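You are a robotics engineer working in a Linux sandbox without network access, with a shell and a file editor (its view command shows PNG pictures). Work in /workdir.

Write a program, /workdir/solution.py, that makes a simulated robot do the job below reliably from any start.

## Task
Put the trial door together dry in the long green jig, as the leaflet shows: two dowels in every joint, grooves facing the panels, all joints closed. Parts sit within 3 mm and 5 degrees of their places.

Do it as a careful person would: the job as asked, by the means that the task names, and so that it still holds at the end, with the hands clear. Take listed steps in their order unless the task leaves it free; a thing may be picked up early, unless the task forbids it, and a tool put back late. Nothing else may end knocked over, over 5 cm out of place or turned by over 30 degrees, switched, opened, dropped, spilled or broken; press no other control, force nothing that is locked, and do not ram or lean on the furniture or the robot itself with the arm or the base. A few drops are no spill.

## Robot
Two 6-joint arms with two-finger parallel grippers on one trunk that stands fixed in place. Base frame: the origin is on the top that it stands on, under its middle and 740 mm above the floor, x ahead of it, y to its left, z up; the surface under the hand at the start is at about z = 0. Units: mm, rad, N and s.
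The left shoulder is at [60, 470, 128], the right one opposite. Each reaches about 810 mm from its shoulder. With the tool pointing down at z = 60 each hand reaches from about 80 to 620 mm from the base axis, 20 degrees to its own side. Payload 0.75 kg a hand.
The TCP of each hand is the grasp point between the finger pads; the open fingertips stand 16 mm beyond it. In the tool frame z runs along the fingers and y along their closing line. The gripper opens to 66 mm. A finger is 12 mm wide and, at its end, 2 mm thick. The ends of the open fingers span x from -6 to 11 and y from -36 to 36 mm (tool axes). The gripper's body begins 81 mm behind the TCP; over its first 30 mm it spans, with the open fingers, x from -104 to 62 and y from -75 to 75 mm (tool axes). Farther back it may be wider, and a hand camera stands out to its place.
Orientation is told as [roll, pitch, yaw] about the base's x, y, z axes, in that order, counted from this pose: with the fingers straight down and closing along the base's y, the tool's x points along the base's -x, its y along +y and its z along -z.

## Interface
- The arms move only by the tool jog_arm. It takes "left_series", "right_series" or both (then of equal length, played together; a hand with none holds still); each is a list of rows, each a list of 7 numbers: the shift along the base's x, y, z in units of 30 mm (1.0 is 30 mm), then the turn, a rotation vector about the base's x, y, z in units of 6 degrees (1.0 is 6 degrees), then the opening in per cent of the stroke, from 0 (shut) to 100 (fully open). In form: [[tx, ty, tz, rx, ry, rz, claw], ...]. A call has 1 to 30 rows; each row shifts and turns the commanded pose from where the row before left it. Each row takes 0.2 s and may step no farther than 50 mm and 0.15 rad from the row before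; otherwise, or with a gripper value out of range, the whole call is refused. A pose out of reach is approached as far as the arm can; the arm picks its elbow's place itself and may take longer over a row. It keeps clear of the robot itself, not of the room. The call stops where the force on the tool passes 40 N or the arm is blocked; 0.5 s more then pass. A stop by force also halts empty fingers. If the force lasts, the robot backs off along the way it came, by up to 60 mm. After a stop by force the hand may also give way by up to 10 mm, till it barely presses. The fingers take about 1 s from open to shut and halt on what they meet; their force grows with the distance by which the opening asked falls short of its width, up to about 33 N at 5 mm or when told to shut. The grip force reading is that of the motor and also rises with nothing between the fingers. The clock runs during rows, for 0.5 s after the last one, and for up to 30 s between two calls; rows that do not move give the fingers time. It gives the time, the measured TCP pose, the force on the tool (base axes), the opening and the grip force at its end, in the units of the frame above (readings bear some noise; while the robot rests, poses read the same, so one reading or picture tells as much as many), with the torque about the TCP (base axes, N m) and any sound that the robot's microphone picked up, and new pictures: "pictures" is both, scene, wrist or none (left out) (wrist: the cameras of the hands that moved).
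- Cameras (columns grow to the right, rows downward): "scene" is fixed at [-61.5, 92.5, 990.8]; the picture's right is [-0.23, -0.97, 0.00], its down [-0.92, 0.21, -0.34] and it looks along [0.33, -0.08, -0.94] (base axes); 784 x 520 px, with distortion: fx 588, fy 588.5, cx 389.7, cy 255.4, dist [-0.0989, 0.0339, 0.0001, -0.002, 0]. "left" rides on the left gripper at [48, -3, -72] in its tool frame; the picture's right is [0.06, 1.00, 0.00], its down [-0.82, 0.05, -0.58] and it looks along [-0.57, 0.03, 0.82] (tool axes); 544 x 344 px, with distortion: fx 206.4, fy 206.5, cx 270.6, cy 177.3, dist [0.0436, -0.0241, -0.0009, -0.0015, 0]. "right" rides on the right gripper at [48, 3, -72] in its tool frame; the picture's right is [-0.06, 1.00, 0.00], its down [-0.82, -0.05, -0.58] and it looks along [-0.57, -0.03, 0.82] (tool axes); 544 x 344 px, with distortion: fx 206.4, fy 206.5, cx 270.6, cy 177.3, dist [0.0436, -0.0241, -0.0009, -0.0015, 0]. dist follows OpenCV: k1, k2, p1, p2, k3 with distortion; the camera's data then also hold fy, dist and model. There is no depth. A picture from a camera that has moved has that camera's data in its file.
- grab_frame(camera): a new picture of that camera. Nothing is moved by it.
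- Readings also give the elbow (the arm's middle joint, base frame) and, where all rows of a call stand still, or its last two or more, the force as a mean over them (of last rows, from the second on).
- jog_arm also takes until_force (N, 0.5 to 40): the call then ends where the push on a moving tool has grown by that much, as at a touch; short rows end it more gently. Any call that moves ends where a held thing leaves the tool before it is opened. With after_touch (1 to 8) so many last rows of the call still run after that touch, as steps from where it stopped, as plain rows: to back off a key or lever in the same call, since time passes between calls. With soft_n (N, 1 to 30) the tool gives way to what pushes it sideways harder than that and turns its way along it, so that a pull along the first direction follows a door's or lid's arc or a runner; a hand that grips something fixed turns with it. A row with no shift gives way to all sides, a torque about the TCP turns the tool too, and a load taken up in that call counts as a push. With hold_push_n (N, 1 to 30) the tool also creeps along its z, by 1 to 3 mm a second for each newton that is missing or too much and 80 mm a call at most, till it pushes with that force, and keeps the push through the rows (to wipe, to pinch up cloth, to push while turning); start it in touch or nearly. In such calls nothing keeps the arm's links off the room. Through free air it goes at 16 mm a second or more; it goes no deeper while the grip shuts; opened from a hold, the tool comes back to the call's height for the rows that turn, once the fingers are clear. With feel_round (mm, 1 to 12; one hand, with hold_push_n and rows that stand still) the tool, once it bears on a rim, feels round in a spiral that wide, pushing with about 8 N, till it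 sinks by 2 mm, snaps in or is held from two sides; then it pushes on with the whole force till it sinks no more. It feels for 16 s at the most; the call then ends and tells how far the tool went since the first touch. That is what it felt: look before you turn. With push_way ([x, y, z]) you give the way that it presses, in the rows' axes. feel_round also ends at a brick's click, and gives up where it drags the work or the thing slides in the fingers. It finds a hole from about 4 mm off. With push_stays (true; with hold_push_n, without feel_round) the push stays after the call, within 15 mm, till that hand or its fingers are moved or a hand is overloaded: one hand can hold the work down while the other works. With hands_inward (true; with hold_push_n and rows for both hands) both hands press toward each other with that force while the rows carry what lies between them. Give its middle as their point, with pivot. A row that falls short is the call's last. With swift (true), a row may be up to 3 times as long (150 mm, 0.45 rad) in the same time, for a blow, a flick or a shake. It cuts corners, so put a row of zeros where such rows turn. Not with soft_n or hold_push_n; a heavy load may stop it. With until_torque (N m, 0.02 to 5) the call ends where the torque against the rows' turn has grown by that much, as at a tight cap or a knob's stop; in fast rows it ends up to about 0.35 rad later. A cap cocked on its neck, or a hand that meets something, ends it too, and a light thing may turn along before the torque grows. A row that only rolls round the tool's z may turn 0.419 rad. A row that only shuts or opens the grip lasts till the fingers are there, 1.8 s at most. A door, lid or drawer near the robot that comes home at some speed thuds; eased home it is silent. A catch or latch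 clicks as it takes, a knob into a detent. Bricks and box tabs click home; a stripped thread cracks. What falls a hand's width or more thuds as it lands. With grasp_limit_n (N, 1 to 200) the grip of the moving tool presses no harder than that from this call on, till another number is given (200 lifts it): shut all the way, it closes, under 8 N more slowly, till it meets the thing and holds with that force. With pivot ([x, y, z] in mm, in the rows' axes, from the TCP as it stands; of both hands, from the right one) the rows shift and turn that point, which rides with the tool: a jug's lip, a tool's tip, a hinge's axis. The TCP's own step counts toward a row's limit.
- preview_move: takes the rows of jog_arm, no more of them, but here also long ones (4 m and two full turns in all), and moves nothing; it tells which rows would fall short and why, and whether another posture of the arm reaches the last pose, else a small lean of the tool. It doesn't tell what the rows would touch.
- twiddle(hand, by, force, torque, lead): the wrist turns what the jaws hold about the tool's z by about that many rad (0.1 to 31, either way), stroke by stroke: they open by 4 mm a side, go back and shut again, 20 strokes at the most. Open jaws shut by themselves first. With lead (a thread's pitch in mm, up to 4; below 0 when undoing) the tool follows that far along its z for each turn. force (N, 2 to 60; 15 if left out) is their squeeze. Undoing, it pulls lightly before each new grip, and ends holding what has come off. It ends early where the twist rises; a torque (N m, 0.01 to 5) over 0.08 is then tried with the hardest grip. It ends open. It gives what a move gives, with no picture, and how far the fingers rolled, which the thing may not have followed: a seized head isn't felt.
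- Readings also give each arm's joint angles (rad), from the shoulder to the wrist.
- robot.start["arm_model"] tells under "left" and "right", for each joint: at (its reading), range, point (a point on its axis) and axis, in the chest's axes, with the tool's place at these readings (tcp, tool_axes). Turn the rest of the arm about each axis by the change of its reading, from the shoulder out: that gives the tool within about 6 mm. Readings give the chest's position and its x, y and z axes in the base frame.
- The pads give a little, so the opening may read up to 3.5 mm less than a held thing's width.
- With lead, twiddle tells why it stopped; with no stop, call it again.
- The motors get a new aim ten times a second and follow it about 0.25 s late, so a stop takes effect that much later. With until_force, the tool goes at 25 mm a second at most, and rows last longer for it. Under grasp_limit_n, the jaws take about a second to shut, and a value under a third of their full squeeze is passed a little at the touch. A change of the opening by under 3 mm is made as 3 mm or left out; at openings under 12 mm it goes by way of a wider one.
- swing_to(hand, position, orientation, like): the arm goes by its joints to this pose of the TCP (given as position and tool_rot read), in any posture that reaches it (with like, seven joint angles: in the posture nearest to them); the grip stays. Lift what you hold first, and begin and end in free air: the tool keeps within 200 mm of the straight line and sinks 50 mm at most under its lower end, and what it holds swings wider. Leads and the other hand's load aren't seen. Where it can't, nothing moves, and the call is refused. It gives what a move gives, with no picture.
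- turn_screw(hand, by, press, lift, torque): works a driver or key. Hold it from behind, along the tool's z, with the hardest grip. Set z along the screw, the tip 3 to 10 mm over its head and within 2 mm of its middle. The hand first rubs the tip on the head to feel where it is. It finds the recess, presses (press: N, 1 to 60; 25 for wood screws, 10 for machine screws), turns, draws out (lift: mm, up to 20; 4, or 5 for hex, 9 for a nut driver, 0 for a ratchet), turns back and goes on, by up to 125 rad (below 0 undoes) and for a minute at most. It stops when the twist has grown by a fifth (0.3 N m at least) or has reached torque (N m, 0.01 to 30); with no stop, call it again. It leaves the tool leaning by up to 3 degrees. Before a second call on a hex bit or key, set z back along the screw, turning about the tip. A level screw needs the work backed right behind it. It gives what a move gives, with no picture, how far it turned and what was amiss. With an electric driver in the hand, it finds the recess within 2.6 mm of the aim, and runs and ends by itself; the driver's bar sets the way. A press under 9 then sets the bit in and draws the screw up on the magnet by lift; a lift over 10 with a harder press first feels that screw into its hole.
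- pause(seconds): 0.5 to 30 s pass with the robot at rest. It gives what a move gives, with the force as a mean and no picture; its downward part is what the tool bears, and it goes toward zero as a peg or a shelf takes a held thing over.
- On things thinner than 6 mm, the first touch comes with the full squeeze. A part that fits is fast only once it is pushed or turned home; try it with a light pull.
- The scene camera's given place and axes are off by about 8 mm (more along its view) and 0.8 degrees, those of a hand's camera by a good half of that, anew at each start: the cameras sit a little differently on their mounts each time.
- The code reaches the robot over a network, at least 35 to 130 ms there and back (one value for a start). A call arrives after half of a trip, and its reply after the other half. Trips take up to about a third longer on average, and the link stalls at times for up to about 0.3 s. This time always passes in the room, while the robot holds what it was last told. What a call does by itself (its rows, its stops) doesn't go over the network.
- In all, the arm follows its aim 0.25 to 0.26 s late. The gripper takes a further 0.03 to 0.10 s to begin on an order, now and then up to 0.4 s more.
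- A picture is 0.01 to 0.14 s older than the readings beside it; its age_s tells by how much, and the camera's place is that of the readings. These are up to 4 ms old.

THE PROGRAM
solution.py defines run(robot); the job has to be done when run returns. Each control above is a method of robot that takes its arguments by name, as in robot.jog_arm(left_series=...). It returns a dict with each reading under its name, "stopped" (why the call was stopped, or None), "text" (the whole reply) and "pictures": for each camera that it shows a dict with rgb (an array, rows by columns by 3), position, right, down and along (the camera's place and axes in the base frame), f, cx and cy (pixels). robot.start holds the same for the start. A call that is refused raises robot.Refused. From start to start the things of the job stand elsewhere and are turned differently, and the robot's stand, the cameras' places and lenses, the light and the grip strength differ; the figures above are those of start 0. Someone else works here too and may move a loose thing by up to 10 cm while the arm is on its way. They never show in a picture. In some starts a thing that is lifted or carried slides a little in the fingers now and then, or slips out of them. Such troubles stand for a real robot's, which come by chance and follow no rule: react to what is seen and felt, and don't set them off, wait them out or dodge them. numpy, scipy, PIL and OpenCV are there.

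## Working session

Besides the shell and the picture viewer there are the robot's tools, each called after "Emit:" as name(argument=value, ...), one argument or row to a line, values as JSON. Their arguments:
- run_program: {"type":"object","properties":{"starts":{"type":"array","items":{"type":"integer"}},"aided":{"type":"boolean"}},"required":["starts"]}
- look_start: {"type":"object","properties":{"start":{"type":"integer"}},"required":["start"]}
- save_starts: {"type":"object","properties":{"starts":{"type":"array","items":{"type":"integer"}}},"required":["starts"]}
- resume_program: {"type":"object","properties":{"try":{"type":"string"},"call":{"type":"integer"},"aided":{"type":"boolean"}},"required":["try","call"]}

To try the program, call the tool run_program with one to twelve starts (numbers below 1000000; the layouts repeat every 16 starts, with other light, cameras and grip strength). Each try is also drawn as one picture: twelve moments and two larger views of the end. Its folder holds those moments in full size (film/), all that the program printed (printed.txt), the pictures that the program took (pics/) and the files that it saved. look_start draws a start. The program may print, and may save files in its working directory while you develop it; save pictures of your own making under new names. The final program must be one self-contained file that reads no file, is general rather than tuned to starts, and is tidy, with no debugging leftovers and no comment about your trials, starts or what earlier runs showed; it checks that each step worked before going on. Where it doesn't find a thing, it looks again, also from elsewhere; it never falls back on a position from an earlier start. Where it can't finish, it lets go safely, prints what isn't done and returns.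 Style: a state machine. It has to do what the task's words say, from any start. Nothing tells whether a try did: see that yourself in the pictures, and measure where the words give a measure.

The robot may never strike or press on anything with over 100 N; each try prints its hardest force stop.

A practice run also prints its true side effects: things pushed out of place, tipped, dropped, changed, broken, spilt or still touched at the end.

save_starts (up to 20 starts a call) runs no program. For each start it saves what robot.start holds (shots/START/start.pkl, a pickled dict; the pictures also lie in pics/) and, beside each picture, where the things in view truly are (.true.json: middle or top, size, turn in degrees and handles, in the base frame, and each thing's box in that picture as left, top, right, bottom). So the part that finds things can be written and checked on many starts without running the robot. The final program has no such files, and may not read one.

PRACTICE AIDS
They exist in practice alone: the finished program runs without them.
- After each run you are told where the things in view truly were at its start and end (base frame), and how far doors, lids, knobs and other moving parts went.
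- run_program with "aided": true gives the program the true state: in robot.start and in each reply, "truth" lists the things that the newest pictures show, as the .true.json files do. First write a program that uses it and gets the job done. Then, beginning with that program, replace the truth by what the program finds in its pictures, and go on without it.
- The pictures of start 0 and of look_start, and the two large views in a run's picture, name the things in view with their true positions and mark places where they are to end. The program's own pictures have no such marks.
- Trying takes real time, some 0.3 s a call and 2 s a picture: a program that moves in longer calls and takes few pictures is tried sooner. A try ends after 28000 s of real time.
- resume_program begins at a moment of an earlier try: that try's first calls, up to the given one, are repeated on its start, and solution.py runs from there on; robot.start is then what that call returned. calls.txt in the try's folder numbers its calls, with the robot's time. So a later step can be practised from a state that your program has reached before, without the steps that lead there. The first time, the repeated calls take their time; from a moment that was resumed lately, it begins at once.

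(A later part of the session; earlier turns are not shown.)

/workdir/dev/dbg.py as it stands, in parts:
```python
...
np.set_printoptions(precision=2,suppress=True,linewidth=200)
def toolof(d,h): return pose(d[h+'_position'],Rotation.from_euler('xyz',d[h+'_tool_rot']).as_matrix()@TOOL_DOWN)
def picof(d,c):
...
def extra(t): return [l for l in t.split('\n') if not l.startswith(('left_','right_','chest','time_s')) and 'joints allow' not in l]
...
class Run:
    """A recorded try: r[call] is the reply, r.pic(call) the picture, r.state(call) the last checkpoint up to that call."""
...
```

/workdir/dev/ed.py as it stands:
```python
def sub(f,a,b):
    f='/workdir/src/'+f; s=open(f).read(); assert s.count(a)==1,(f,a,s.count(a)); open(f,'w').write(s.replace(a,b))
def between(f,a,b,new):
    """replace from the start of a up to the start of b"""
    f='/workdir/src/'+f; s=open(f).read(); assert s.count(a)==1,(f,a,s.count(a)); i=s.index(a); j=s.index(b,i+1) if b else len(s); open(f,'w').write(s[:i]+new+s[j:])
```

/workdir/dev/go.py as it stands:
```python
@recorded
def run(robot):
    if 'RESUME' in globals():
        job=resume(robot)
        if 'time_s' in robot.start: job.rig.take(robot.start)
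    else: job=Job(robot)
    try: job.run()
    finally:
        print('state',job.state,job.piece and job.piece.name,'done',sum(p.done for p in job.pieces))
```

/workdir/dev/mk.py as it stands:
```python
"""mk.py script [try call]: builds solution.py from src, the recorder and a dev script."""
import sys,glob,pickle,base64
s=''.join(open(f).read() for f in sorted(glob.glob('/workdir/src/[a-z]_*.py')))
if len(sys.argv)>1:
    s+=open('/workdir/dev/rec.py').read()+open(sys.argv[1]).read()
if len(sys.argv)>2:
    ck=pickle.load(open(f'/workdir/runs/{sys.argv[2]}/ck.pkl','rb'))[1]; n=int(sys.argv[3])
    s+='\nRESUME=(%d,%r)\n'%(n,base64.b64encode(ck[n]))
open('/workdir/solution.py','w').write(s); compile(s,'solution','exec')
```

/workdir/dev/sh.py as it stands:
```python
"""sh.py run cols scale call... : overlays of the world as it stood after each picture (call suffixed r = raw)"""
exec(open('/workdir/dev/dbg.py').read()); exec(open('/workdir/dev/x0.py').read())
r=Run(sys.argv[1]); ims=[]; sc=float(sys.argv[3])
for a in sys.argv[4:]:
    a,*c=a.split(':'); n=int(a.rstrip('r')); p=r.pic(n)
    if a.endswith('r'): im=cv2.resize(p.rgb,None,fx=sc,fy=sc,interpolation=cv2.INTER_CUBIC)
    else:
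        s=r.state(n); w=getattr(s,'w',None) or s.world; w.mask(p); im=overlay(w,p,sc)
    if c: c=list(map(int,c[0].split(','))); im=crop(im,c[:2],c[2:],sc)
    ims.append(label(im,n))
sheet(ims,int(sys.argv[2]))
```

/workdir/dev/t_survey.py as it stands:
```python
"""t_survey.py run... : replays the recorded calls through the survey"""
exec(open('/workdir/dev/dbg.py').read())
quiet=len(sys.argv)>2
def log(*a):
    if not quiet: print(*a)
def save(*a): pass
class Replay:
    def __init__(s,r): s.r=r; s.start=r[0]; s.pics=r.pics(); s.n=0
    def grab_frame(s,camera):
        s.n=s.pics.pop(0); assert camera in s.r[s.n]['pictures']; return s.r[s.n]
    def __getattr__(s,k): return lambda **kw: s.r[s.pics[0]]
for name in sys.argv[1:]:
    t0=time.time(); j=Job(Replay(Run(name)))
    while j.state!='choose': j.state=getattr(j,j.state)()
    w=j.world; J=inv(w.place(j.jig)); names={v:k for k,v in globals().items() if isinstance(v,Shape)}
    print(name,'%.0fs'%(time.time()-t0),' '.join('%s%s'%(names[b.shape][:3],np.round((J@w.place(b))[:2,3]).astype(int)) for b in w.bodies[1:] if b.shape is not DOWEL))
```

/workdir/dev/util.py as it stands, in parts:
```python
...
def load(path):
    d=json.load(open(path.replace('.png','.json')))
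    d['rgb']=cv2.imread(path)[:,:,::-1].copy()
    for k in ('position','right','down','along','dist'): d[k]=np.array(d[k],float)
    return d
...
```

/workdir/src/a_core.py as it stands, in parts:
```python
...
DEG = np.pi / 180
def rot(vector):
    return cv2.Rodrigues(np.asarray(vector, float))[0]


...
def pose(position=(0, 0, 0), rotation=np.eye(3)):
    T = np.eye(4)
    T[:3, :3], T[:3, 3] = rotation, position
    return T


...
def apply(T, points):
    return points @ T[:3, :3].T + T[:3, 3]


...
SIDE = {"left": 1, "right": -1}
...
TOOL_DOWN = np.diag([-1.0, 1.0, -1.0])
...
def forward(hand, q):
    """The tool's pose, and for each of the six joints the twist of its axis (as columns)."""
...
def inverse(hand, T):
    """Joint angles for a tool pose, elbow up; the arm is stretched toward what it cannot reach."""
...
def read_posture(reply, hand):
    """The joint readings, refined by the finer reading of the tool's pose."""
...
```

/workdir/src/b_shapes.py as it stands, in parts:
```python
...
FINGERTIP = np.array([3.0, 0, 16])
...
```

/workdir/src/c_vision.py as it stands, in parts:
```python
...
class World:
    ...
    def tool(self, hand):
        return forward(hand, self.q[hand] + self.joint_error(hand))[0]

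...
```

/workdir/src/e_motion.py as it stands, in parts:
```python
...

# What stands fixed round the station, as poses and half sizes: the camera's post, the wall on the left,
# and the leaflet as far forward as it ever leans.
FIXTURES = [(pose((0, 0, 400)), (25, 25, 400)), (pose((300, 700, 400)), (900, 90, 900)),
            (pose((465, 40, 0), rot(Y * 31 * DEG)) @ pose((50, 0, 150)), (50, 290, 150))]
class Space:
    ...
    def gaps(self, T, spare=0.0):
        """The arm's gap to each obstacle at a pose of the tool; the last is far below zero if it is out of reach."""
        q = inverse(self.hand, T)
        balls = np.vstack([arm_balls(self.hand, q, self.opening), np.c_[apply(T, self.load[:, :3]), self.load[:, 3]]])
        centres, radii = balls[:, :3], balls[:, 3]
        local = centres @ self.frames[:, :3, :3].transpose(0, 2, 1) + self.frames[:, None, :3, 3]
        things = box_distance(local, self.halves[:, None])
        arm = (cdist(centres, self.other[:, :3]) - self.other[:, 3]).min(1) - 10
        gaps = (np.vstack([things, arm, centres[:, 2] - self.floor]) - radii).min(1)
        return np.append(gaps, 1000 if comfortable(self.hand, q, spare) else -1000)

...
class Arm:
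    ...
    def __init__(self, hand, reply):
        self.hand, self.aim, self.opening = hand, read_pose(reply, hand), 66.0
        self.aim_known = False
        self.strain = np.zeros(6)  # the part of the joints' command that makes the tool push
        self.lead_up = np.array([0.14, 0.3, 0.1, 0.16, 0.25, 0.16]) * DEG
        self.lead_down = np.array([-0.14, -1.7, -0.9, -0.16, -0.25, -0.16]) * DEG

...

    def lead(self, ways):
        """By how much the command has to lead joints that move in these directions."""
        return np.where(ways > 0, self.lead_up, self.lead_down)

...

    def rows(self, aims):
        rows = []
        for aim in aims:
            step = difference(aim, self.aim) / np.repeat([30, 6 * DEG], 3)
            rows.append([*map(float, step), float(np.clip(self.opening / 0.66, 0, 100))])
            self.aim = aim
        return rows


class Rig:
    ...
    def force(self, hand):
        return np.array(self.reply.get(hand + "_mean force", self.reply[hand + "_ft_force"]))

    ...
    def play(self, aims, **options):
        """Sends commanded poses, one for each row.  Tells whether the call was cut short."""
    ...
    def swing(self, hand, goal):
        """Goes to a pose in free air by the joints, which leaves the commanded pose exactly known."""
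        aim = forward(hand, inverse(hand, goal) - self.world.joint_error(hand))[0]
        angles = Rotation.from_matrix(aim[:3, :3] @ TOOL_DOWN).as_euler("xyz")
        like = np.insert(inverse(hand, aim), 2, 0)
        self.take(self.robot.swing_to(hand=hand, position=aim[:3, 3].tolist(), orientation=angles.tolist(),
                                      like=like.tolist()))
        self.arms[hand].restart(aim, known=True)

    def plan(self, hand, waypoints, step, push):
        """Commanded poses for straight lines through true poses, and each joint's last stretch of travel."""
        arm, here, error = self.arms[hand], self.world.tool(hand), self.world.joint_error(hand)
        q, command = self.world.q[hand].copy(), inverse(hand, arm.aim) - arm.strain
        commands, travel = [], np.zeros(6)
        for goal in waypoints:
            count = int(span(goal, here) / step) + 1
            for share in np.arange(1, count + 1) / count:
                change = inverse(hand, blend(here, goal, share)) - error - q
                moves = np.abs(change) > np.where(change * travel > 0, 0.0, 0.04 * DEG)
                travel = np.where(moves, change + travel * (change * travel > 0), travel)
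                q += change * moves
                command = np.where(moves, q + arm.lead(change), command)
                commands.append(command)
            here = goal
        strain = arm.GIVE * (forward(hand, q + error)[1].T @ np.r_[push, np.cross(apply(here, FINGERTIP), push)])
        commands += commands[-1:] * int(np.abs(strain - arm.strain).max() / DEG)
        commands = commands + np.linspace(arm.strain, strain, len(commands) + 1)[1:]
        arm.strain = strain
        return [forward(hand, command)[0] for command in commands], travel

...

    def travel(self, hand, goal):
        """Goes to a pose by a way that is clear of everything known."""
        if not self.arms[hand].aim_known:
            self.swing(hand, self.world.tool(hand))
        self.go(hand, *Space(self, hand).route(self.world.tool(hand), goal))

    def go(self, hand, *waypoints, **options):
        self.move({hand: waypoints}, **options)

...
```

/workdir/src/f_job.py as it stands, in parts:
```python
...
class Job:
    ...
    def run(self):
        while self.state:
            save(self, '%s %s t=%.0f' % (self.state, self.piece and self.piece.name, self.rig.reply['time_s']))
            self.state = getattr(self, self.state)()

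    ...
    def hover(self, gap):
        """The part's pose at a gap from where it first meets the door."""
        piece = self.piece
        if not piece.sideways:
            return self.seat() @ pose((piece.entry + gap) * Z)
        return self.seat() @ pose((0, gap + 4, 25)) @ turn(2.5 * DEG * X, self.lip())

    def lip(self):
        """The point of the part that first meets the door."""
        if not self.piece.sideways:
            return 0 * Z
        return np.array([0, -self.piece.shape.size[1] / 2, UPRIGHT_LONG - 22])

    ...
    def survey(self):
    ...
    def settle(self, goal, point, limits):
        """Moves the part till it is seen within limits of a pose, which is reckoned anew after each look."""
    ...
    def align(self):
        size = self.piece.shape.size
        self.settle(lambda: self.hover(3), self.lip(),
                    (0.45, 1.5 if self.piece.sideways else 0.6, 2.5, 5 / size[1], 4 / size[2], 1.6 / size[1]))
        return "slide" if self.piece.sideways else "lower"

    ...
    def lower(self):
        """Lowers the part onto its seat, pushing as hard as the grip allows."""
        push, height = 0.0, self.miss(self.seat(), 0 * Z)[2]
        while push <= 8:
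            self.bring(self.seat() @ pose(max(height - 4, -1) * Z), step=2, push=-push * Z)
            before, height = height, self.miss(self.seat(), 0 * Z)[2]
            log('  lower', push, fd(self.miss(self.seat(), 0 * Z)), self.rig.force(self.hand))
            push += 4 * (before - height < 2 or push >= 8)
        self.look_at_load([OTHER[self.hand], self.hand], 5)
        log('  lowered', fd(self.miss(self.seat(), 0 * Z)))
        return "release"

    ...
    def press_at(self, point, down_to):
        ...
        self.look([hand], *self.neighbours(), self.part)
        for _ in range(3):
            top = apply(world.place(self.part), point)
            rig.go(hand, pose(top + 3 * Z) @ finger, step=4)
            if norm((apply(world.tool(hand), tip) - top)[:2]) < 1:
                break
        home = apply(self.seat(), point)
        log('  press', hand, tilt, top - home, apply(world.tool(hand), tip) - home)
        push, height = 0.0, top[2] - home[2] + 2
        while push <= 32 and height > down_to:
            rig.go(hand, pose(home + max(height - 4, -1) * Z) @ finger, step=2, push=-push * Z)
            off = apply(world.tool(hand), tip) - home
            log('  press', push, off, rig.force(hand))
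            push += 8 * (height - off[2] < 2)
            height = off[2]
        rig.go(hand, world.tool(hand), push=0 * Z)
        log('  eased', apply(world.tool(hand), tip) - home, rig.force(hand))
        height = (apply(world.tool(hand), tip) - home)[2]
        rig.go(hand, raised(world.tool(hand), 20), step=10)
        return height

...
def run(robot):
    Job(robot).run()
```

```bash
cd /workdir && python3 dev/mk.py dev/go.py
```

```text
(no output)
```

Emit:
run_program(
  starts=[0,1,7,2],
)

```text
start 0: the program ran to its end; ended at 63 s after 35 calls; force stops 0; side effects: none; picture: runs/016_start0/film.png
truly, at the start (base frame, mm): 
truly, at the end (base frame, mm): 
bores [0.99 0.41] ends [[0.99, 0.58], [0.53, 0.29], [1.0, 0.38]]
state grasp bottom rail done 0
ed(start, 55))
    ~~~~~~^^^^^^^^^^^^^^^^^^^^^^^^^
  File "solution.py", line 966, in go
    self.move({hand: waypoints}, **options)
    ~~~~~~~~~^^^^^^^^^^^^^^^^^^^^^^^^^^^^^^
  File "solution.py", line 954, in move
    raise Trouble("a move was cut short")
<run_path>.Trouble: a move was cut short

start 1: the program ran to its end; ended at 140 s after 107 calls; force stops 1, the hardest at 43 N; side effects: door dowel is still touched; picture: runs/016_start1/film.png
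truly, at the start (base frame, mm): 
truly, at the end (base frame, mm): 
bores [0.26 0.99] ends [[0.34, 1.0], [0.27, 0.45], [0.99, 0.58]]
state press dowel under the left stile done 1
^^^^^^^^^^^^^^^^^^^^^^^^^^^^^^^^^^^^^^^^^^^^^^^^^^
  File "solution.py", line 966, in go
    self.move({hand: waypoints}, **options)
    ~~~~~~~~~^^^^^^^^^^^^^^^^^^^^^^^^^^^^^^
  File "solution.py", line 954, in move
    raise Trouble("a move was cut short")
<run_path>.Trouble: a move was cut short

start 7: the program ran to its end; ended at 511 s after 410 calls; force stops 1, the hardest at 40 N; side effects: door rail is still touched; picture: runs/016_start7/film.png
truly, at the start (base frame, mm): 
truly, at the end (base frame, mm): 
bores [0.49 1.  ] ends [[0.36, 1.0], [0.97, 0.58], [0.45, 0.47]]
state press right stile done 7
^^^^^^^^^^^^^^^^^^^^^^^^^^^^^^^^^^^^^^^^^^^^^^^^^^
  File "solution.py", line 966, in go
    self.move({hand: waypoints}, **options)
    ~~~~~~~~~^^^^^^^^^^^^^^^^^^^^^^^^^^^^^^
  File "solution.py", line 954, in move
    raise Trouble("a move was cut short")
<run_path>.Trouble: a move was cut short

start 2: the program ran to its end; ended at 204 s after 155 calls; force stops 1, the hardest at 42 N; side effects: door dowel is still touched; picture: runs/016_start2/film.png
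truly, at the start (base frame, mm): 
truly, at the end (base frame, mm): 
bores [0.43 0.97] ends [[0.9900000095367432, 0.33000001311302185], [0.36000001430511475, 0.5299999713897705], [0.550000011920929, 0.9900000095367432]]
state press dowel under the left stile done 2
^^^^^^^^^^^^^^^^^^^^^^^^^^^^^^^^^^^^^^^^^^^^^^^^^^
  File "solution.py", line 966, in go
    self.move({hand: waypoints}, **options)
    ~~~~~~~~~^^^^^^^^^^^^^^^^^^^^^^^^^^^^^^
  File "solution.py", line 954, in move
    raise Trouble("a move was cut short")
<run_path>.Trouble: a move was cut short
```

```bash
cd /workdir; dev/lg 016_start0 | grep -A3 "width"| cut -c1-200; python3 - <<'E'
exec(open('/workdir/dev/dbg.py').read())
r=Run('016_start0'); print(extra(r[35]['text'])); print(np.array(r[35]['args']['left_series']))
E
dev/lg 016_start1 | grep -A32 "CHECKPOINT lower dowel" | grep -v look; dev/lg 016_start7 | grep -A32 -m1 "CHECKPOINT lower dowel"| grep -v look;  dev/lg 016_start7 | grep "RESULT\|eased";  dev/lg 016_start7 | grep -A52 -m1 "CHECKPOINT reach right stile"
```

```text
[33]   width 11.2 32.8
[34]   lifted [ 0.11  0.32 33.34  0.33  0.21  0.1 ] [-0.4  0.9 -5.8]
[35] STOP stopped in row 2 (left hand): the held thing left the tool; the commanded pose is now the measured one
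[35] Traceback (most recent call last):
['stopped in row 2 (left hand): the held thing left the tool; the commanded pose is now the measured one']
[[-0.04  0.01  0.66 -0.03  0.01  0.    0.  ]
 [ 0.    0.    0.    0.    0.    0.    0.  ]]
[84] CHECKPOINT lower dowel under the left stile t=117
[85]   lower 0.0 [ 0.05  0.47 13.6   0.04 -0.01 -0.13] [ 1.3 -1.8  4.5]
[86]   lower 0.0 [ 0.99  0.2  12.56 -0.1  -0.34 -0.26] [ 1.6 -0.9  9.4]
[87]   lower 4.0 [ 0.49 -0.66 10.65 -0.25 -0.28  0.22] [ 1.2 -0.6 14.8]
[88]   lower 8.0 [ 0.14 -1.6   8.05 -0.44 -0.22 -0.22] [ 2.  -2.1 15.1]
[90]   lowered [ 0.04 -1.53  8.15 -0.44 -0.09 -0.22]
[90] CHECKPOINT release dowel under the left stile t=122
[92]   opened [-0.82 -1.16  4.49 -0.14  0.34 -0.22] [-0.64  0.88  2.68]
[95]   released dowel under the left stile [-0.08 -0.03 10.66  0.02  0.1   0.  ]
[95] CHECKPOINT press dowel under the left stile t=127
[101]   press left 0 [-0.02 -0.09 10.67] [-0.17 -0.43 13.59]
[102]   press 0.0 [ 1.87 -0.53 11.06] [ 2.3 -2.3  9. ]
[103]   press 8.0 [ 0.07 -0.36 10.75] [-0.5  1.4 15.9]
[104]   press 16.0 [ 0.19 -0.72  9.21] [ 3.  -1.9 23.7]
[105]   press 24.0 [-0.91  0.77  1.22] [ 3.  -2.3 21.6]
[106]   press 24.0 [ 0.69 -0.09  1.09] [ 0.3 -0.8 38.5]
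[107] STOP stopped in row 3 (left hand): the force on the tool passed its limit at 43 N (the readings are from after the stop); the commanded pose is now the mea
[107] Traceback (most recent call last):
  File "solution.py", line 1443, in run
    try: main(Recorder(robot))
         ~~~~^^^^^^^^^^^^^^^^^
  File "solution.py", line 1453, in run
    try: job.run()
         ~~~~~~~^^
  File "solution.py", line 1026, in run
    self.state = getattr(self, self.state)()
                 ~~~~~~~~~~~~~~~~~~~~~~~~~^^
  File "solution.py", line 1382, in press
[90] CHECKPOINT lower dowel under the left stile t=129
[91]   lower 0.0 [-0.35 -0.2  16.19 -0.26 -0.18  0.32] [ 1.5 -0.6  4. ]
[92]   lower 0.0 [-0.44  0.22 13.01 -0.13 -0.07 -0.15] [ 1.3 -0.5  4.2]
[93]   lower 0.0 [ 0.62  0.26 12.45 -0.23 -0.28  0.18] [-0.5  1.3 10.4]
[94]   lower 4.0 [ 0.91 -0.07 11.97 -0.26 -0.44  0.13] [ 0.   0.9 15.4]
[95]   lower 8.0 [-0.46 -0.8   9.63 -0.13 -0.36 -0.24] [ 1.8  0.1 15.1]
[97]   lowered [-0.02 -0.58  9.42 -0.12 -0.36 -0.23]
[97] CHECKPOINT release dowel under the left stile t=136
[99]   opened [ 0.06 -0.56  9.51 -0.13 -0.42 -0.14] [ 0.61 -0.35  0.88]
[102]   released dowel under the left stile [-0.07 -0.06  9.79  0.08  0.08  0.  ]
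[102] CHECKPOINT press dowel under the left stile t=142
[106]   press left 0 [-0.04 -0.08  9.8 ] [-0.47 -0.04 12.78]
[107]   press 0.0 [ 1.72 -0.28 10.31] [ 2.  -1.4 10.5]
[108]   press 8.0 [ 0.48 -0.5   5.12] [ 2.1 -0.9 10.4]
[109]   press 8.0 [ 1.74 -1.36  3.28] [ 3.  -2.3 14.4]
[110]   press 16.0 [ 1.8  -1.32  1.55] [ 4.2 -0.6 29.5]
[111]   press 24.0 [ 2.01 -1.33  1.53] [ 1.7 -1.2 33. ]
[112]   press 32.0 [ 1.79 -1.2   1.52] [ 1.8 -0.6 34.9]
[113]   eased [ 1.59 -0.74  1.69] [ 2.9 -3.  13. ]
[114] CHECKPOINT check dowel under the left stile t=156
[116]   RESULT dowel under the left stile [ 0.04  0.02  1.1  -0.01  0.14 -0.  ]
[116] CHECKPOINT choose dowel under the left stile t=156
[116]   grip left 9 0 0 10.7
[116] CHECKPOINT reach dowel under the left stile t=156
[120] CHECKPOINT grasp dowel under the left stile t=166
[71]   released bottom rail [-0.03 -0.08  0.38 -0.03 -0.16 -0.03]
[73]   RESULT bottom rail [-0.   -0.12  0.32 -0.05 -0.19 -0.04]
[102]   released dowel under the left stile [-0.07 -0.06  9.79  0.08  0.08  0.  ]
[113]   eased [ 1.59 -0.74  1.69] [ 2.9 -3.  13. ]
[116]   RESULT dowel under the left stile [ 0.04  0.02  1.1  -0.01  0.14 -0.  ]
[145]   released dowel under the left stile [-0.08 -0.05  8.4   0.02 -0.02  0.  ]
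[157]   eased [ 1.13 -0.39  1.77] [ 0.2  2.5 16. ]
[160]   RESULT dowel under the left stile [ 0.17 -0.17  1.02  0.09  0.2  -0.  ]
[205]   released dowel under the muntin [-0.1   0.11 12.92 -0.04  0.17 -0.  ]
[217]   eased [-0.92 -0.38  1.51] [ 3.3 -5.6  1.9]
[220]   RESULT dowel under the muntin [-0.1   0.17 -0.18 -0.09 -0.11 -0.  ]
[250]   released dowel under the muntin [-0.18  0.04 11.03 -0.01  0.12 -0.  ]
[260]   eased [ 1.26 -1.74 11.38] [ 1.2 -1.2 14.1]
[263]   RESULT dowel under the muntin [-0.09  0.02 11.61  0.01  0.2  -0.  ]
[295]   released dowel under the right stile [-0.2   0.07 12.86 -0.04  0.11 -0.  ]
[306]   eased [ 0.34 -0.23  2.17] [0.2 0.1 0.7]
[309]   RESULT dowel under the right stile [ 0.06 -0.04  2.22  0.03  0.12  0.  ]
[338]   released dowel under the right stile [-0.47  0.08  9.87 -0.05 -0.23 -0.  ]
[350]   eased [1.63 0.58 2.02] [ 1.2  1.1 13.5]
[353]   RESULT dowel under the right stile [ 0.25 -0.    1.84  0.01  0.41 -0.  ]
[399]   released right stile [-0.04  0.    4.31  0.15  0.27 -0.01]
[353] CHECKPOINT reach right stile t=438
[356]   look left 0.78/172 0.94/35 0.65/164
[356] CHECKPOINT grasp right stile t=448
[357]   grasp off [-2.23 -0.07 -0.66]
[358]   grasp off [-2.95 -0.41 -0.22]
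[359]   grasp off [-2.36 -0.62 -0.44]
[360]   width 10.8 32.9
[361]   lifted [-2.52  0.24 37.82  0.48 -0.08  0.22] [-0.5  0.4 -6.6]
[363]   look left 0.72/166 0.98/44 0.71/21 0.00/0 0.00/0 0.34/148
[363]   held [-0.    0.97  0.34  0.05  0.   -0.  ]
[363] CHECKPOINT carry right stile t=457
[364]   watch right 180 57 72 12
[366]   look right 0.97/288 0.32/19 0.95/64 0.63/46 0.55/47 0.86/266
[367]   look left 0.91/11 0.00/0 0.00/0 0.00/0 0.00/0 0.72/139
[367]   held [ 0.88  1.85  0.76 -0.16 -0.33 -0.55]
[367] CHECKPOINT align right stile t=468
[369]   look right 0.96/299 0.10/21 0.91/64 0.96/26 0.70/27 0.90/275
[370]   look left 1.00/20 0.00/0 0.00/0 0.00/0 0.00/0 0.76/138
[370]   align [ 0.05 -0.31 -4.69  0.58  0.49  0.12]
[372]   look right 0.97/287 0.26/19 0.91/65 0.89/27 0.75/28 0.90/272
[373]   look left 1.00/18 0.00/0 0.00/0 0.00/0 0.00/0 0.76/142
[373]   align [ 0.45 -0.47 -4.71  0.57  0.27 -0.09]
[375]   look right 0.97/290 0.20/20 0.91/65 1.00/27 0.77/30 0.91/276
[376]   look left 1.00/22 0.00/0 0.00/0 0.00/0 0.00/0 0.67/140
[376]   align [ 0.63 -0.21 -4.79  0.74  0.03 -0.15]
[378]   look right 0.97/288 0.25/20 0.85/65 0.89/27 0.80/30 0.90/273
[379]   look left 1.00/21 0.00/0 0.00/0 0.00/0 0.00/0 0.78/139
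[379]   align [ 0.94  0.05 -4.66  0.33  0.23  0.1 ]
[381]   look right 0.97/288 0.29/21 0.86/64 0.83/29 0.81/31 0.89/271
[382]   look left 1.00/19 0.00/0 0.00/0 0.00/0 0.00/0 0.73/140
[382]   align [ 0.8  -0.06 -4.81  0.4   0.08  0.06]
[384]   look right 0.97/287 0.32/19 0.77/65 0.00/27 0.10/30 0.91/282
[385]   look left 0.92/26 0.00/0 0.00/0 0.00/0 0.00/0 0.70/137
[385]   align [-0.73  0.89 -4.57  0.47  0.23 -0.21]
[387]   look right 0.97/291 0.30/20 0.80/66 0.04/26 0.04/28 0.91/277
[388]   look left 0.96/25 0.00/0 0.00/0 0.00/0 0.00/0 0.70/136
[388]   align [-0.54  0.79 -4.44  0.31  0.16  0.11]
[388] CHECKPOINT lower right stile t=480
[389]   lower 0.0 [ 0.29  0.09 17.98 -0.21 -0.2   0.3 ] [  7.1 -13.1   7.6]
[390]   lower 4.0 [ 0.57  0.17 13.1  -0.01  0.18  0.24] [ 1.3 -1.9 10. ]
[391]   lower 4.0 [ 0.65 -0.05 13.11 -0.25 -0.37  0.08] [  7.  -11.    9.3]
[392]   lower 8.0 [ 0.7   0.45  4.04  0.44  0.02 -0.02] [ 1.5 -2.2 11. ]
[393]   look right 0.97/288 0.25/20 0.83/59 0.00/0 0.00/0 0.88/256
[394]   look left 0.96/46 0.00/0 0.00/0 0.00/0 0.00/0 0.77/137
[394]   lowered [ 0.66  0.56  4.13  0.37  0.25 -0.08]
[394] CHECKPOINT release right stile t=486
[396]   opened [1.24 0.76 3.92 0.35 0.36 0.18] [ 0.87 -1.34  2.88]
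[398]   look right 0.97/290 0.24/21 0.82/62 0.00/0 0.00/0 0.89/264
[399]   look left 1.00/14 0.00/0 0.00/0 0.00/0 0.00/0 0.80/145
[399]   released right stile [-0.04  0.    4.31  0.15  0.27 -0.01]
[399] CHECKPOINT press right stile t=490
[403]   look right 0.92/234 0.99/104 0.00/0 0.00/0 0.00/0 0.85/98
[405]   press right 5 [ 0.31 -0.75  4.27] [ 1.02 -0.4   7.13]
```

```bash
cd /workdir && dev/lg 016_start7 | grep -A10 "^.405"|cut -c1-150; dev/lg 016_start7 | grep "^.\(19[0-9]\|2[0-9][0-9]\|30.\).*\(press\|lower\|align\)"; python3 - <<'E'
import cv2,glob
f=sorted(glob.glob('/workdir/runs/016_start0/film/*')); print(f)
E
python3 dev/sh.py 016_start7 3 4 369:275,85,70,60 387:275,85,70,60 398:275,85,70,60 249:275,85,70,60 262:275,85,70,60 352:275,85,70,60
```

```text
[405]   press right 5 [ 0.31 -0.75  4.27] [ 1.02 -0.4   7.13]
[406]   press 0.0 [0.87 0.05 4.7 ] [ 7.8 11.3  6.7]
[407]   press 8.0 [-1.34 -0.39  4.45] [-0.7  0.1  4.1]
[408]   press 16.0 [ 0.77 -0.79  1.11] [-5.4 -6.5 13.8]
[409]   press 16.0 [ 0.56 -0.82  1.09] [ 0.3 -0.1 20.7]
[410] STOP stopped in row 3 (right hand): the force on the tool passed its limit at 40 N (the readings are from after the stop); the commanded pose is
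[410] Traceback (most recent call last):
  File "solution.py", line 1443, in run
    try: main(Recorder(robot))
         ~~~~^^^^^^^^^^^^^^^^^
  File "solution.py", line 1453, in run
[191]   align [-1.15 -1.87 -0.99  0.07  0.19  0.11]
[194]   align [ 0.43  0.33 -1.43 -0.01  0.15  0.16]
[194] CHECKPOINT lower dowel under the muntin t=250
[195]   lower 0.0 [-0.26 -0.88 14.29 -0.09 -0.09 -0.41] [ 1.4 -2.2  3.5]
[196]   lower 0.0 [ 0.42 -0.61 12.89 -0.15 -0.25 -0.01] [ 0.  -2.1  8.4]
[197]   lower 4.0 [ 0.5  -0.49 12.35 -0.17 -0.27 -0.  ] [ 0.6 -1.8 11.6]
[198]   lower 8.0 [ 0.23 -0.9  10.63 -0.28 -0.2  -0.1 ] [ 0.5 -1.8 14.5]
[200]   lowered [ 0.01 -0.33 10.56 -0.22 -0.24 -0.1 ]
[205] CHECKPOINT press dowel under the muntin t=261
[209]   press left 0 [-0.01  0.19 12.92] [ 0.06 -0.42 15.71]
[210]   press 0.0 [-0.91 -0.86 11.55] [ 0.9 -1.6  3. ]
[211]   press 0.0 [ 2.45 -0.86 11.64] [ 3.7 -5.7 12. ]
[212]   press 8.0 [ 2.87 -1.25 11.28] [ 1.9  0.6 15.1]
[213]   press 16.0 [ 1.27 -1.2   9.71] [ 2.3 -1.2 21.4]
[214]   press 24.0 [ 1.41 -1.01  9.38] [ 3.5 -1.8 28.4]
[215]   press 32.0 [-0.95 -0.24  1.29] [ 3.9 -5.5 34.9]
[216]   press 32.0 [-1.   -0.27  1.18] [ 2.8 -6.3 28.5]
[233] CHECKPOINT align dowel under the muntin t=302
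[236]   align [-0.95  0.46 -0.76  0.37  0.26 -0.12]
[239]   align [ 0.22  0.31 -0.87  0.5  -0.02  0.07]
[239] CHECKPOINT lower dowel under the muntin t=306
[240]   lower 0.0 [-0.02 -0.32 13.59 -0.   -0.12  0.06] [ 4.9 -7.7  0.6]
[241]   lower 0.0 [ 0.54 -0.29 12.78 -0.15 -0.05 -0.06] [ 1.8 -2.  10.8]
[242]   lower 4.0 [ 0.51 -0.52 12.57 -0.14 -0.16  0.06] [ 1.7 -1.7 16.3]
[243]   lower 8.0 [ 0.41 -1.08 11.94 -0.12 -0.47 -0.27] [-0.3  1.8 15.6]
[245]   lowered [-0.08  1.65 12.03  1.12 -0.35 -0.26]
[250] CHECKPOINT press dowel under the muntin t=316
[254]   press left 0 [-0.18  0.1  11.04] [ 0.19  0.52 13.73]
[255]   press 0.0 [ 2.92  0.1  13.45] [ 3.8 -4.6 15.3]
[256]   press 8.0 [ 2.01 -0.68 13.17] [ 2.8 -1.3 17.8]
[257]   press 16.0 [ 0.04 -1.56 11.21] [ 1.6  1.9 20.7]
[258]   press 24.0 [ 1.25 -1.56 11.23] [ 2.4 -3.3 32.3]
[259]   press 32.0 [ 1.46 -1.57 11.23] [ 0.6  0.2 38.2]
[275] CHECKPOINT align dowel under the right stile t=353
[278]   align [ 0.74  0.3   0.18  0.68 -0.02 -0.26]
[281]   align [ 1.17 -0.72  0.13 -0.03 -0.32  0.05]
[284]   align [0.28 0.15 0.14 0.12 0.17 0.01]
[284] CHECKPOINT lower dowel under the right stile t=358
[285]   lower 0.0 [ 0.68 -0.11 15.23 -0.21 -0.23 -0.01] [ 1.  -0.4  4. ]
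[286]   lower 0.0 [ 0.67  0.16 13.43  0.07 -0.19 -0.15] [ 1.7  5.2 14.6]
[287]   lower 4.0 [ 0.65  0.12 13.09  0.09 -0.2  -0.15] [ 1.4  2.1 14.6]
[288]   lower 8.0 [ 0.65  0.17 11.92  0.1  -0.18 -0.16] [ 1.   1.9 17.3]
[290]   lowered [ 0.43  0.02 11.61  0.01 -0.2  -0.09]
[295] CHECKPOINT press dowel under the right stile t=368
[299]   press right 0 [-0.04  0.09 12.83] [ 0.02  0.04 14.27]
[300]   press 0.0 [ 1.89 -0.3  13.24] [ 5.5 10.   1.6]
[301]   press 8.0 [ 2.91  0.18 12.75] [ 3.5  4.6 19.9]
[302]   press 16.0 [ 2.45 -0.35 11.74] [ 2.6  0.2 19.7]
[303]   press 24.0 [ 0.58 -0.99  9.86] [-1.1 -2.3 24.8]
[304]   press 32.0 [ 0.54 -0.36  1.84] [ 1.9  2.1 31.1]
[305]   press 32.0 [ 0.72 -0.26  2.03] [ 3.8  6.7 29.8]
['/workdir/runs/016_start0/film/00_0s.png', '/workdir/runs/016_start0/film/01_5s.png', '/workdir/runs/016_start0/film/02_5s.png', '/workdir/runs/016_start0/film/03_11s.png', '/workdir/runs/016_start0/film/04_22s.png', '/workdir/runs/016_start0/film/05_28s.png', '/workdir/runs/016_start0/film/06_35s.png', '/workdir/runs/016_start0/film/07_44s.png', '/workdir/runs/016_start0/film/08_50s.png', '/workdir/runs/016_start0/film/09_56s.png', '/workdir/runs/016_start0/film/10_62s.png', '/workdir/runs/016_start0/film/11_63s.png']
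```

View /workdir/pics/a.png

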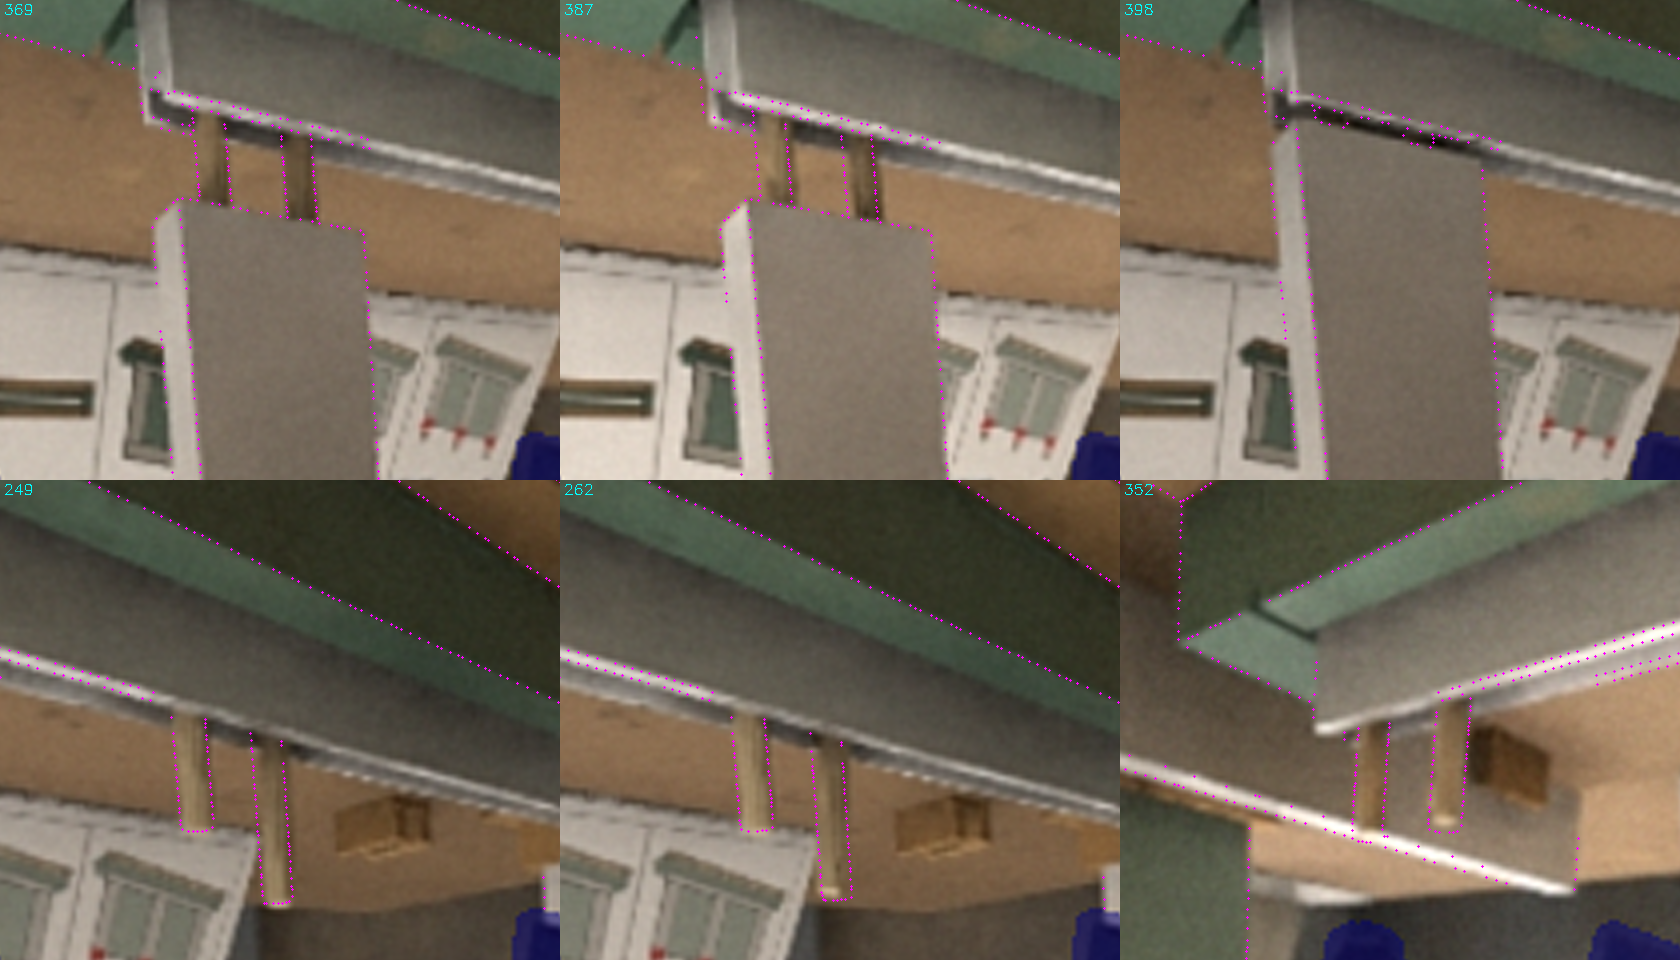

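View /workdir/runs/016_start0/film.png

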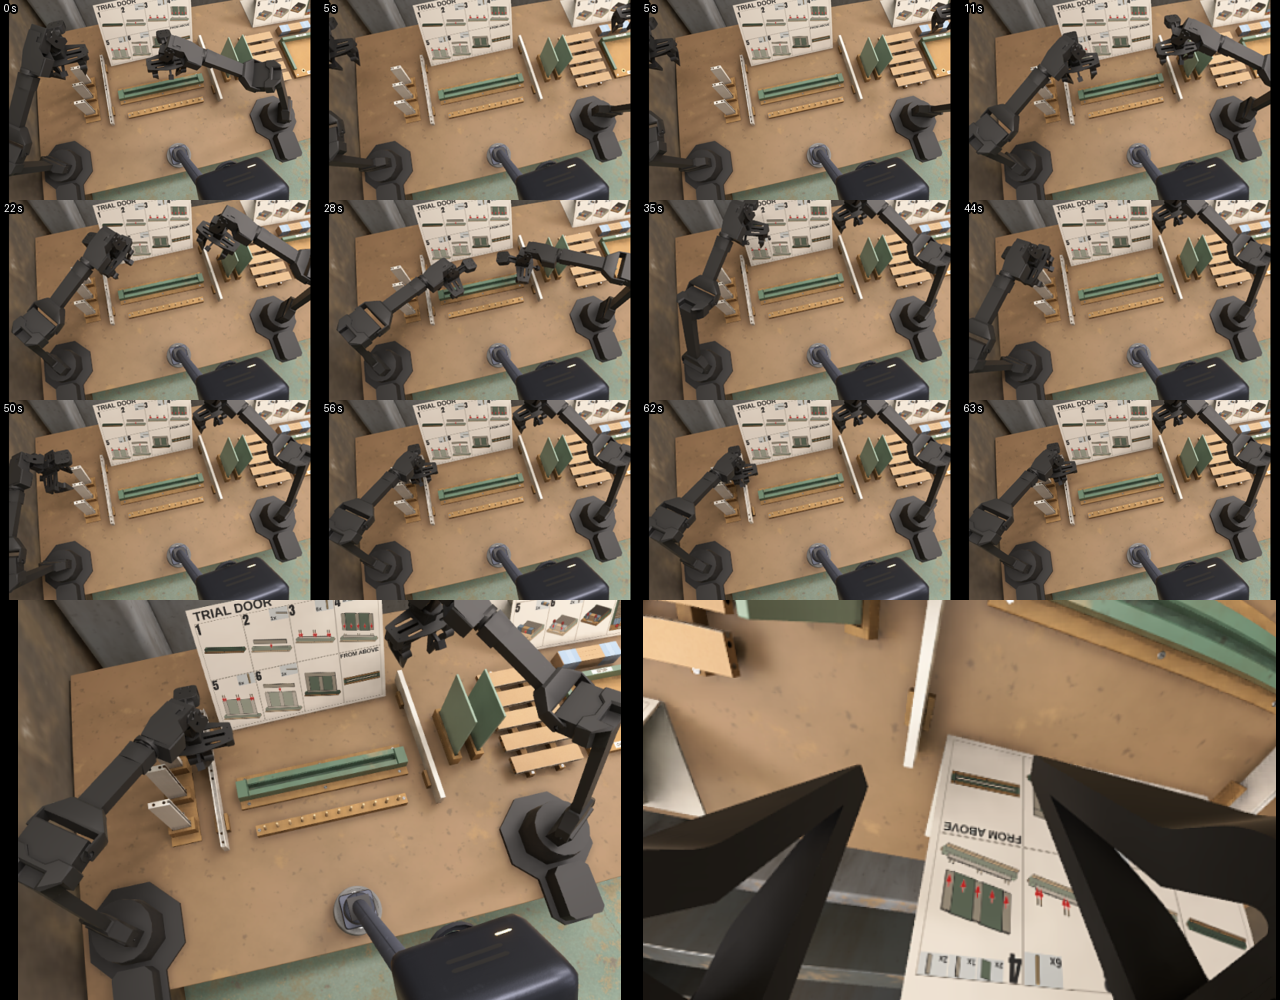

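```bash
cd /workdir
cat > dev/lead.py <<'E'
exec(open('/workdir/dev/dbg.py').read())
D=[]
for name in sys.argv[1:]:
    r=Run(name); aim={h:None for h in SIDE}; q0={h:read_posture(r.R[0][2],h) for h in SIDE}
    L=open(f'/workdir/runs/{name}/log.txt').read().split('\n'); touch={int(l[1:l.index(']')]) for l in L if l.startswith('[') and any(k in l for k in('  lower','  press','eased','opened','slid','swung'))}
    for n,(c,k,d) in enumerate(r.R):
        if 'time_s' not in d or c=='grab_frame': continue
        if c=='swing_to': aim[k['hand']]=pose(k['position'],Rotation.from_euler('xyz',k['orientation']).as_matrix()@TOOL_DOWN)
        for h in SIDE:
            q=read_posture(d,h)
            if c=='jog_arm' and h+'_series' in k and aim[h] is not None:
                C=[inverse(h,aim[h])]
                for row in k[h+'_series']:
                    aim[h]=pose(aim[h][:3,3]+30*np.array(row[:3]),rot(np.array(row[3:6])*6*DEG)@aim[h][:3,:3]); C.append(inverse(h,aim[h]))
                if d['stopped'] or 'out of reach' in d['text']: aim[h]=None
                elif n not in touch and n+1 not in touch:
                    C=np.array(C); dC=np.diff(C,axis=0); run=np.zeros(6)
                    for s in dC:
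                        m=np.abs(s)>1e-6; run=np.where(m,s+run*(s*run>0),run)
                    D.append(np.r_[sys.argv.index(name),SIDE[h],q,(C[-1]-q)/DEG,run/DEG,(q-q0[h])/DEG,dC[-2]/DEG])
            q0[h]=q
np.save('/tmp/lead.npy',D); print(len(D))
E
python3 dev/lead.py 015_start1 016_start7 016_start2 016_start1 015_start7; cat > /tmp/t.py <<'E'
import numpy as np
np.set_printoptions(precision=2,suppress=True,linewidth=200)
D=np.load('/tmp/lead.npy'); q=D[:,2:8]; L=D[:,8:14]; run=D[:,14:20]; dq=D[:,20:26]; last=D[:,26:32]
u=np.sin(q[:,1]+0.197); f=np.sin(q[:,1]+q[:,2]); p=q[:,1]+q[:,2]
t=np.sin(p)*np.cos(q[:,4])+np.cos(p)*np.sin(q[:,4])*np.cos(q[:,3])   # radial part of tool z
g4=np.sin(p)*np.sin(q[:,4])*np.sin(q[:,3]); g5=np.cos(p)*np.sin(q[:,4])+np.sin(p)*np.cos(q[:,4])*np.cos(q[:,3])
F={0:[u+f],1:[u,f,t],2:[f,t],3:[g4],4:[g5],5:[]}
band=[.3,2.2,1,.3,.5,.3]
for j in range(6):
  for s in (1,-1):
    for kind,m in (('big',(run[:,j]*s>band[j]+1.5)),('small',(run[:,j]*s>0)&(dq[:,j]*s>0.08)&(np.abs(dq).max(1)<3))):
        A=np.c_[tuple([np.ones(len(D))]+F[j])][m]; y=L[m,j]
        if m.sum()<8: continue
        c=np.linalg.lstsq(A,y,rcond=None)[0]; res=y-A@c
        print(j+1,s,kind,m.sum(),'mean %.2f sd %.2f'%(y.mean(),y.std()),c,'res %.2f'%res.std(),np.array([res[(D[m,0]==k)&(D[m,1]==h)].mean() for k in (1,2,3) for h in (1,-1) if ((D[m,0]==k)&(D[m,1]==h)).any()]))
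E
python3 /tmp/t.py
```

```text
Traceback (most recent call last):
  File "/workdir/dev/lead.py", line 20, in <module>
    D.append(np.r_[sys.argv.index(name),SIDE[h],q,(C[-1]-q)/DEG,run/DEG,(q-q0[h])/DEG,dC[-2]/DEG])
                                                                                      ~~^^^^
IndexError: index -2 is out of bounds for axis 0 with size 1
Traceback (most recent call last):
  File "/tmp/t.py", line 3, in <module>
    D=np.load('/tmp/lead.npy'); q=D[:,2:8]; L=D[:,8:14]; run=D[:,14:20]; dq=D[:,20:26]; last=D[:,26:32]
FileNotFoundError: [Errno 2] No such file or directory: '/tmp/lead.npy'
```

```bash
cd /workdir && sed -i 's/dC\[-2\]/dC[-2:][0]/' dev/lead.py && python3 dev/lead.py 015_start1 016_start7 016_start2 016_start1 015_start7; python3 /tmp/t.py
```

```text
394
1 1 big 64 mean 0.11 sd 0.14 [ 0.16 -0.04] res 0.14 [ 0.06 -0.08 -0.1  -0.01  0.02  0.04]
1 1 small 20 mean 0.05 sd 0.11 [-0.4   0.28] res 0.10 [ 0.08  0.01 -0.12 -0.03 -0.01]
1 -1 big 88 mean -0.20 sd 0.17 [-0.37  0.14] res 0.17 [ 0.13  0.02 -0.2   0.02 -0.02  0.05]
1 -1 small 29 mean -0.22 sd 0.14 [-0.93  0.47] res 0.12 [ 0.11  0.04 -0.12  0.03  0.12]
2 1 big 116 mean -0.07 sd 0.32 [ 0.7  -0.02 -0.77 -0.35] res 0.31 [ 0.09 -0.03 -0.18  0.14  0.12  0.01]
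2 1 small 35 mean -0.21 sd 0.27 [-1.59 -1.02  1.99 -1.27] res 0.21 [ 0.11 -0.03 -0.14  0.16  0.14]
2 -1 big 63 mean -1.96 sd 0.44 [-1.9  -1.68  0.43 -0.64] res 0.22 [ 0.29 -0.04 -0.16 -0.04  0.1  -0.08]
2 -1 small 17 mean -2.43 sd 0.68 [-3.33 -3.01  2.42  1.33] res 0.61 [ 0.67 -0.53  0.32]
3 1 big 91 mean 0.18 sd 0.29 [ 0.56 -0.41  0.03] res 0.29 [-0.05 -0.31  0.23 -0.05 -0.14 -0.03]
3 1 small 51 mean 0.37 sd 0.40 [-0.06  0.33  1.05] res 0.33 [-0.05 -0.42  0.32 -0.16 -0.27]
3 -1 big 151 mean -0.88 sd 0.61 [-0.9   0.    0.19] res 0.61 [-0.06 -0.04  0.24 -0.11 -0.23 -0.  ]
3 -1 small 24 mean -0.78 sd 0.34 [ 0.65 -1.5   2.22] res 0.31 [ 0.02 -0.08  0.04 -0.03 -0.28]
4 1 big 44 mean 0.21 sd 0.26 [0.15 0.65] res 0.21 [-0.09 -0.01  0.17 -0.   -0.07 -0.06]
4 1 small 31 mean 0.19 sd 0.17 [ 0.19 -0.07] res 0.17 [-0.05 -0.13  0.04  0.04 -0.06]
4 -1 big 56 mean -0.33 sd 0.47 [-0.19  0.94] res 0.41 [-0.27  0.27 -0.19 -0.25  0.14  0.09]
4 -1 small 31 mean -0.05 sd 0.15 [-0.04 -0.12] res 0.15 [-0.11  0.01  0.09  0.1  -0.02]
5 1 big 160 mean 0.21 sd 0.34 [ 0.2  -0.23] res 0.34 [-0.14  0.05 -0.04  0.08  0.06  0.19]
5 1 small 25 mean 0.07 sd 0.21 [ 0.08 -0.23] res 0.21 [-0.09 -0.02  0.05  0.18  0.03]
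5 -1 big 116 mean -0.29 sd 0.21 [-0.29 -0.26] res 0.21 [-0.07  0.22 -0.04 -0.04  0.02  0.09]
5 -1 small 53 mean -0.32 sd 0.21 [-0.3  -0.17] res 0.21 [-0.02  0.29 -0.09  0.01  0.05]
6 1 big 74 mean 0.21 sd 0.43 [0.21] res 0.43 [ 0.09 -0.33 -0.01  0.28 -0.17 -0.09]
6 1 small 26 mean 0.01 sd 0.19 [0.01] res 0.19 [ 0.13  0.   -0.19  0.14 -0.09]
6 -1 big 89 mean -0.26 sd 0.23 [-0.26] res 0.23 [ 0.04 -0.03 -0.14  0.17 -0.17  0.11]
6 -1 small 31 mean -0.32 sd 0.17 [-0.32] res 0.17 [ 0.03 -0.1  -0.01 -0.11 -0.14]
```

```bash
cd /workdir && python3 - <<'E'
exec(open('dev/ed.py').read())
between('e_motion.py','    def lead(self, ways):','    def rows(self, aims):','''    def lead(self, q, ways):
        """By how much the command has to lead joints that move in these directions."""
        lifting = -1.7 * DEG * (np.sin(q[1] + 0.2) - 0.5) * np.eye(6)[1]
        return np.where(ways > 0, self.lead_up + 0.3 * lifting, self.lead_down + lifting)

    def learn(self, q, travel):
        miss = np.clip(inverse(self.hand, self.aim) - q - self.lead(q, travel), -0.6 * DEG, 0.6 * DEG)
        miss *= np.abs(travel) > 0.15 * DEG
        self.lead_up += miss * np.where(travel > 0, 0.3, 0.12)
        self.lead_down += miss * np.where(travel > 0, 0.12, 0.3)

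''')
sub('e_motion.py','q + arm.lead(change)','q + arm.lead(q, change)')
sub('e_motion.py','np.array([0.14, 0.3, 0.1, 0.16, 0.25, 0.16])','np.array([0.14, 0.1, 0.2, 0.16, 0.2, 0.16])')
sub('e_motion.py','np.array([-0.14, -1.7, -0.9, -0.16, -0.25, -0.16])','np.array([-0.14, -1.95, -0.9, -0.16, -0.28, -0.16])')
between('e_motion.py','        strain = arm.GIVE','    def travel(','''        axes, tip = forward(hand, q + error)[1], apply(here, FINGERTIP)
        give = arm.GIVE[:, None] * axes.T @ np.vstack([np.eye(3), np.cross(tip, np.eye(3)).T])
        commands += commands[-1:] * int(np.abs(give @ push - arm.strain).max() / DEG)
        commands = list(commands + np.linspace(arm.strain, give @ push, len(commands) + 1)[1:])
        arm.strain = give @ push
        if sway:
            commands += [commands[-1] + give @ rot(Z * 1.2 * k) @ X * sway * np.sin(np.pi * k / 18) for k in range(1, 19)]
        return [forward(hand, command)[0] for command in commands], travel

    def move(self, paths, step=24.0, push=None, sway=0.0):
        """Moves one hand or both.

        With a push (N, base axes) the tool is in touch and presses that way.  A sway (N) then circles
        it sideways, which frees a part that has wedged.
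        """
        plans = {hand: self.plan(hand, path, step, 0 * Z if push is None else push, sway)
                 for hand, path in paths.items()}
        if self.play({hand: aims + aims[-1:] for hand, (aims, _) in plans.items()}):
            raise Stopped("a move was cut short")
        for hand, (_, travel) in plans.items():
            if push is None:
                self.arms[hand].learn(self.world.q[hand], travel)

''')
sub('e_motion.py','def plan(self, hand, waypoints, step, push):','def plan(self, hand, waypoints, step, push, sway):')
sub('e_motion.py','''

# What stands fixed''','''

class Stopped(Trouble):
    """The robot ended a move by itself."""


# What stands fixed''')
sub('f_job.py','step=2, push=-push * Z)\n            before, height','step=2, push=-push * Z, sway=3 * (push > 0))\n            before, height')
between('f_job.py','        push, height = 0.0, top[2] - home[2] + 2','        log(\'  eased\', apply','''        push, height = 4.0, top[2] - home[2]
        try:
            while push <= 24 and height > down_to and rig.force(hand)[2] < 32:
                rig.go(hand, pose(home + max(height - 2, 0) * Z) @ finger, step=2, push=-push * Z, sway=4 * (height > 2.5))
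                off = apply(world.tool(hand), tip) - home
                log('  press', push, off, rig.force(hand))
                push += 5 * (height - off[2] < 2)
                height = off[2]
            rig.go(hand, world.tool(hand), push=0 * Z)
        except Stopped:
            pass
''')
sub('f_job.py',"        height = (apply(world.tool(hand), tip) - home)[2]\n","")
sub('f_job.py',"self.settle(lambda: self.hover(3), self.lip(),","self.settle(lambda: self.hover(4), self.lip(),")
E
python3 dev/mk.py dev/go.py 016_start7 250
```

```text
(no output)
```

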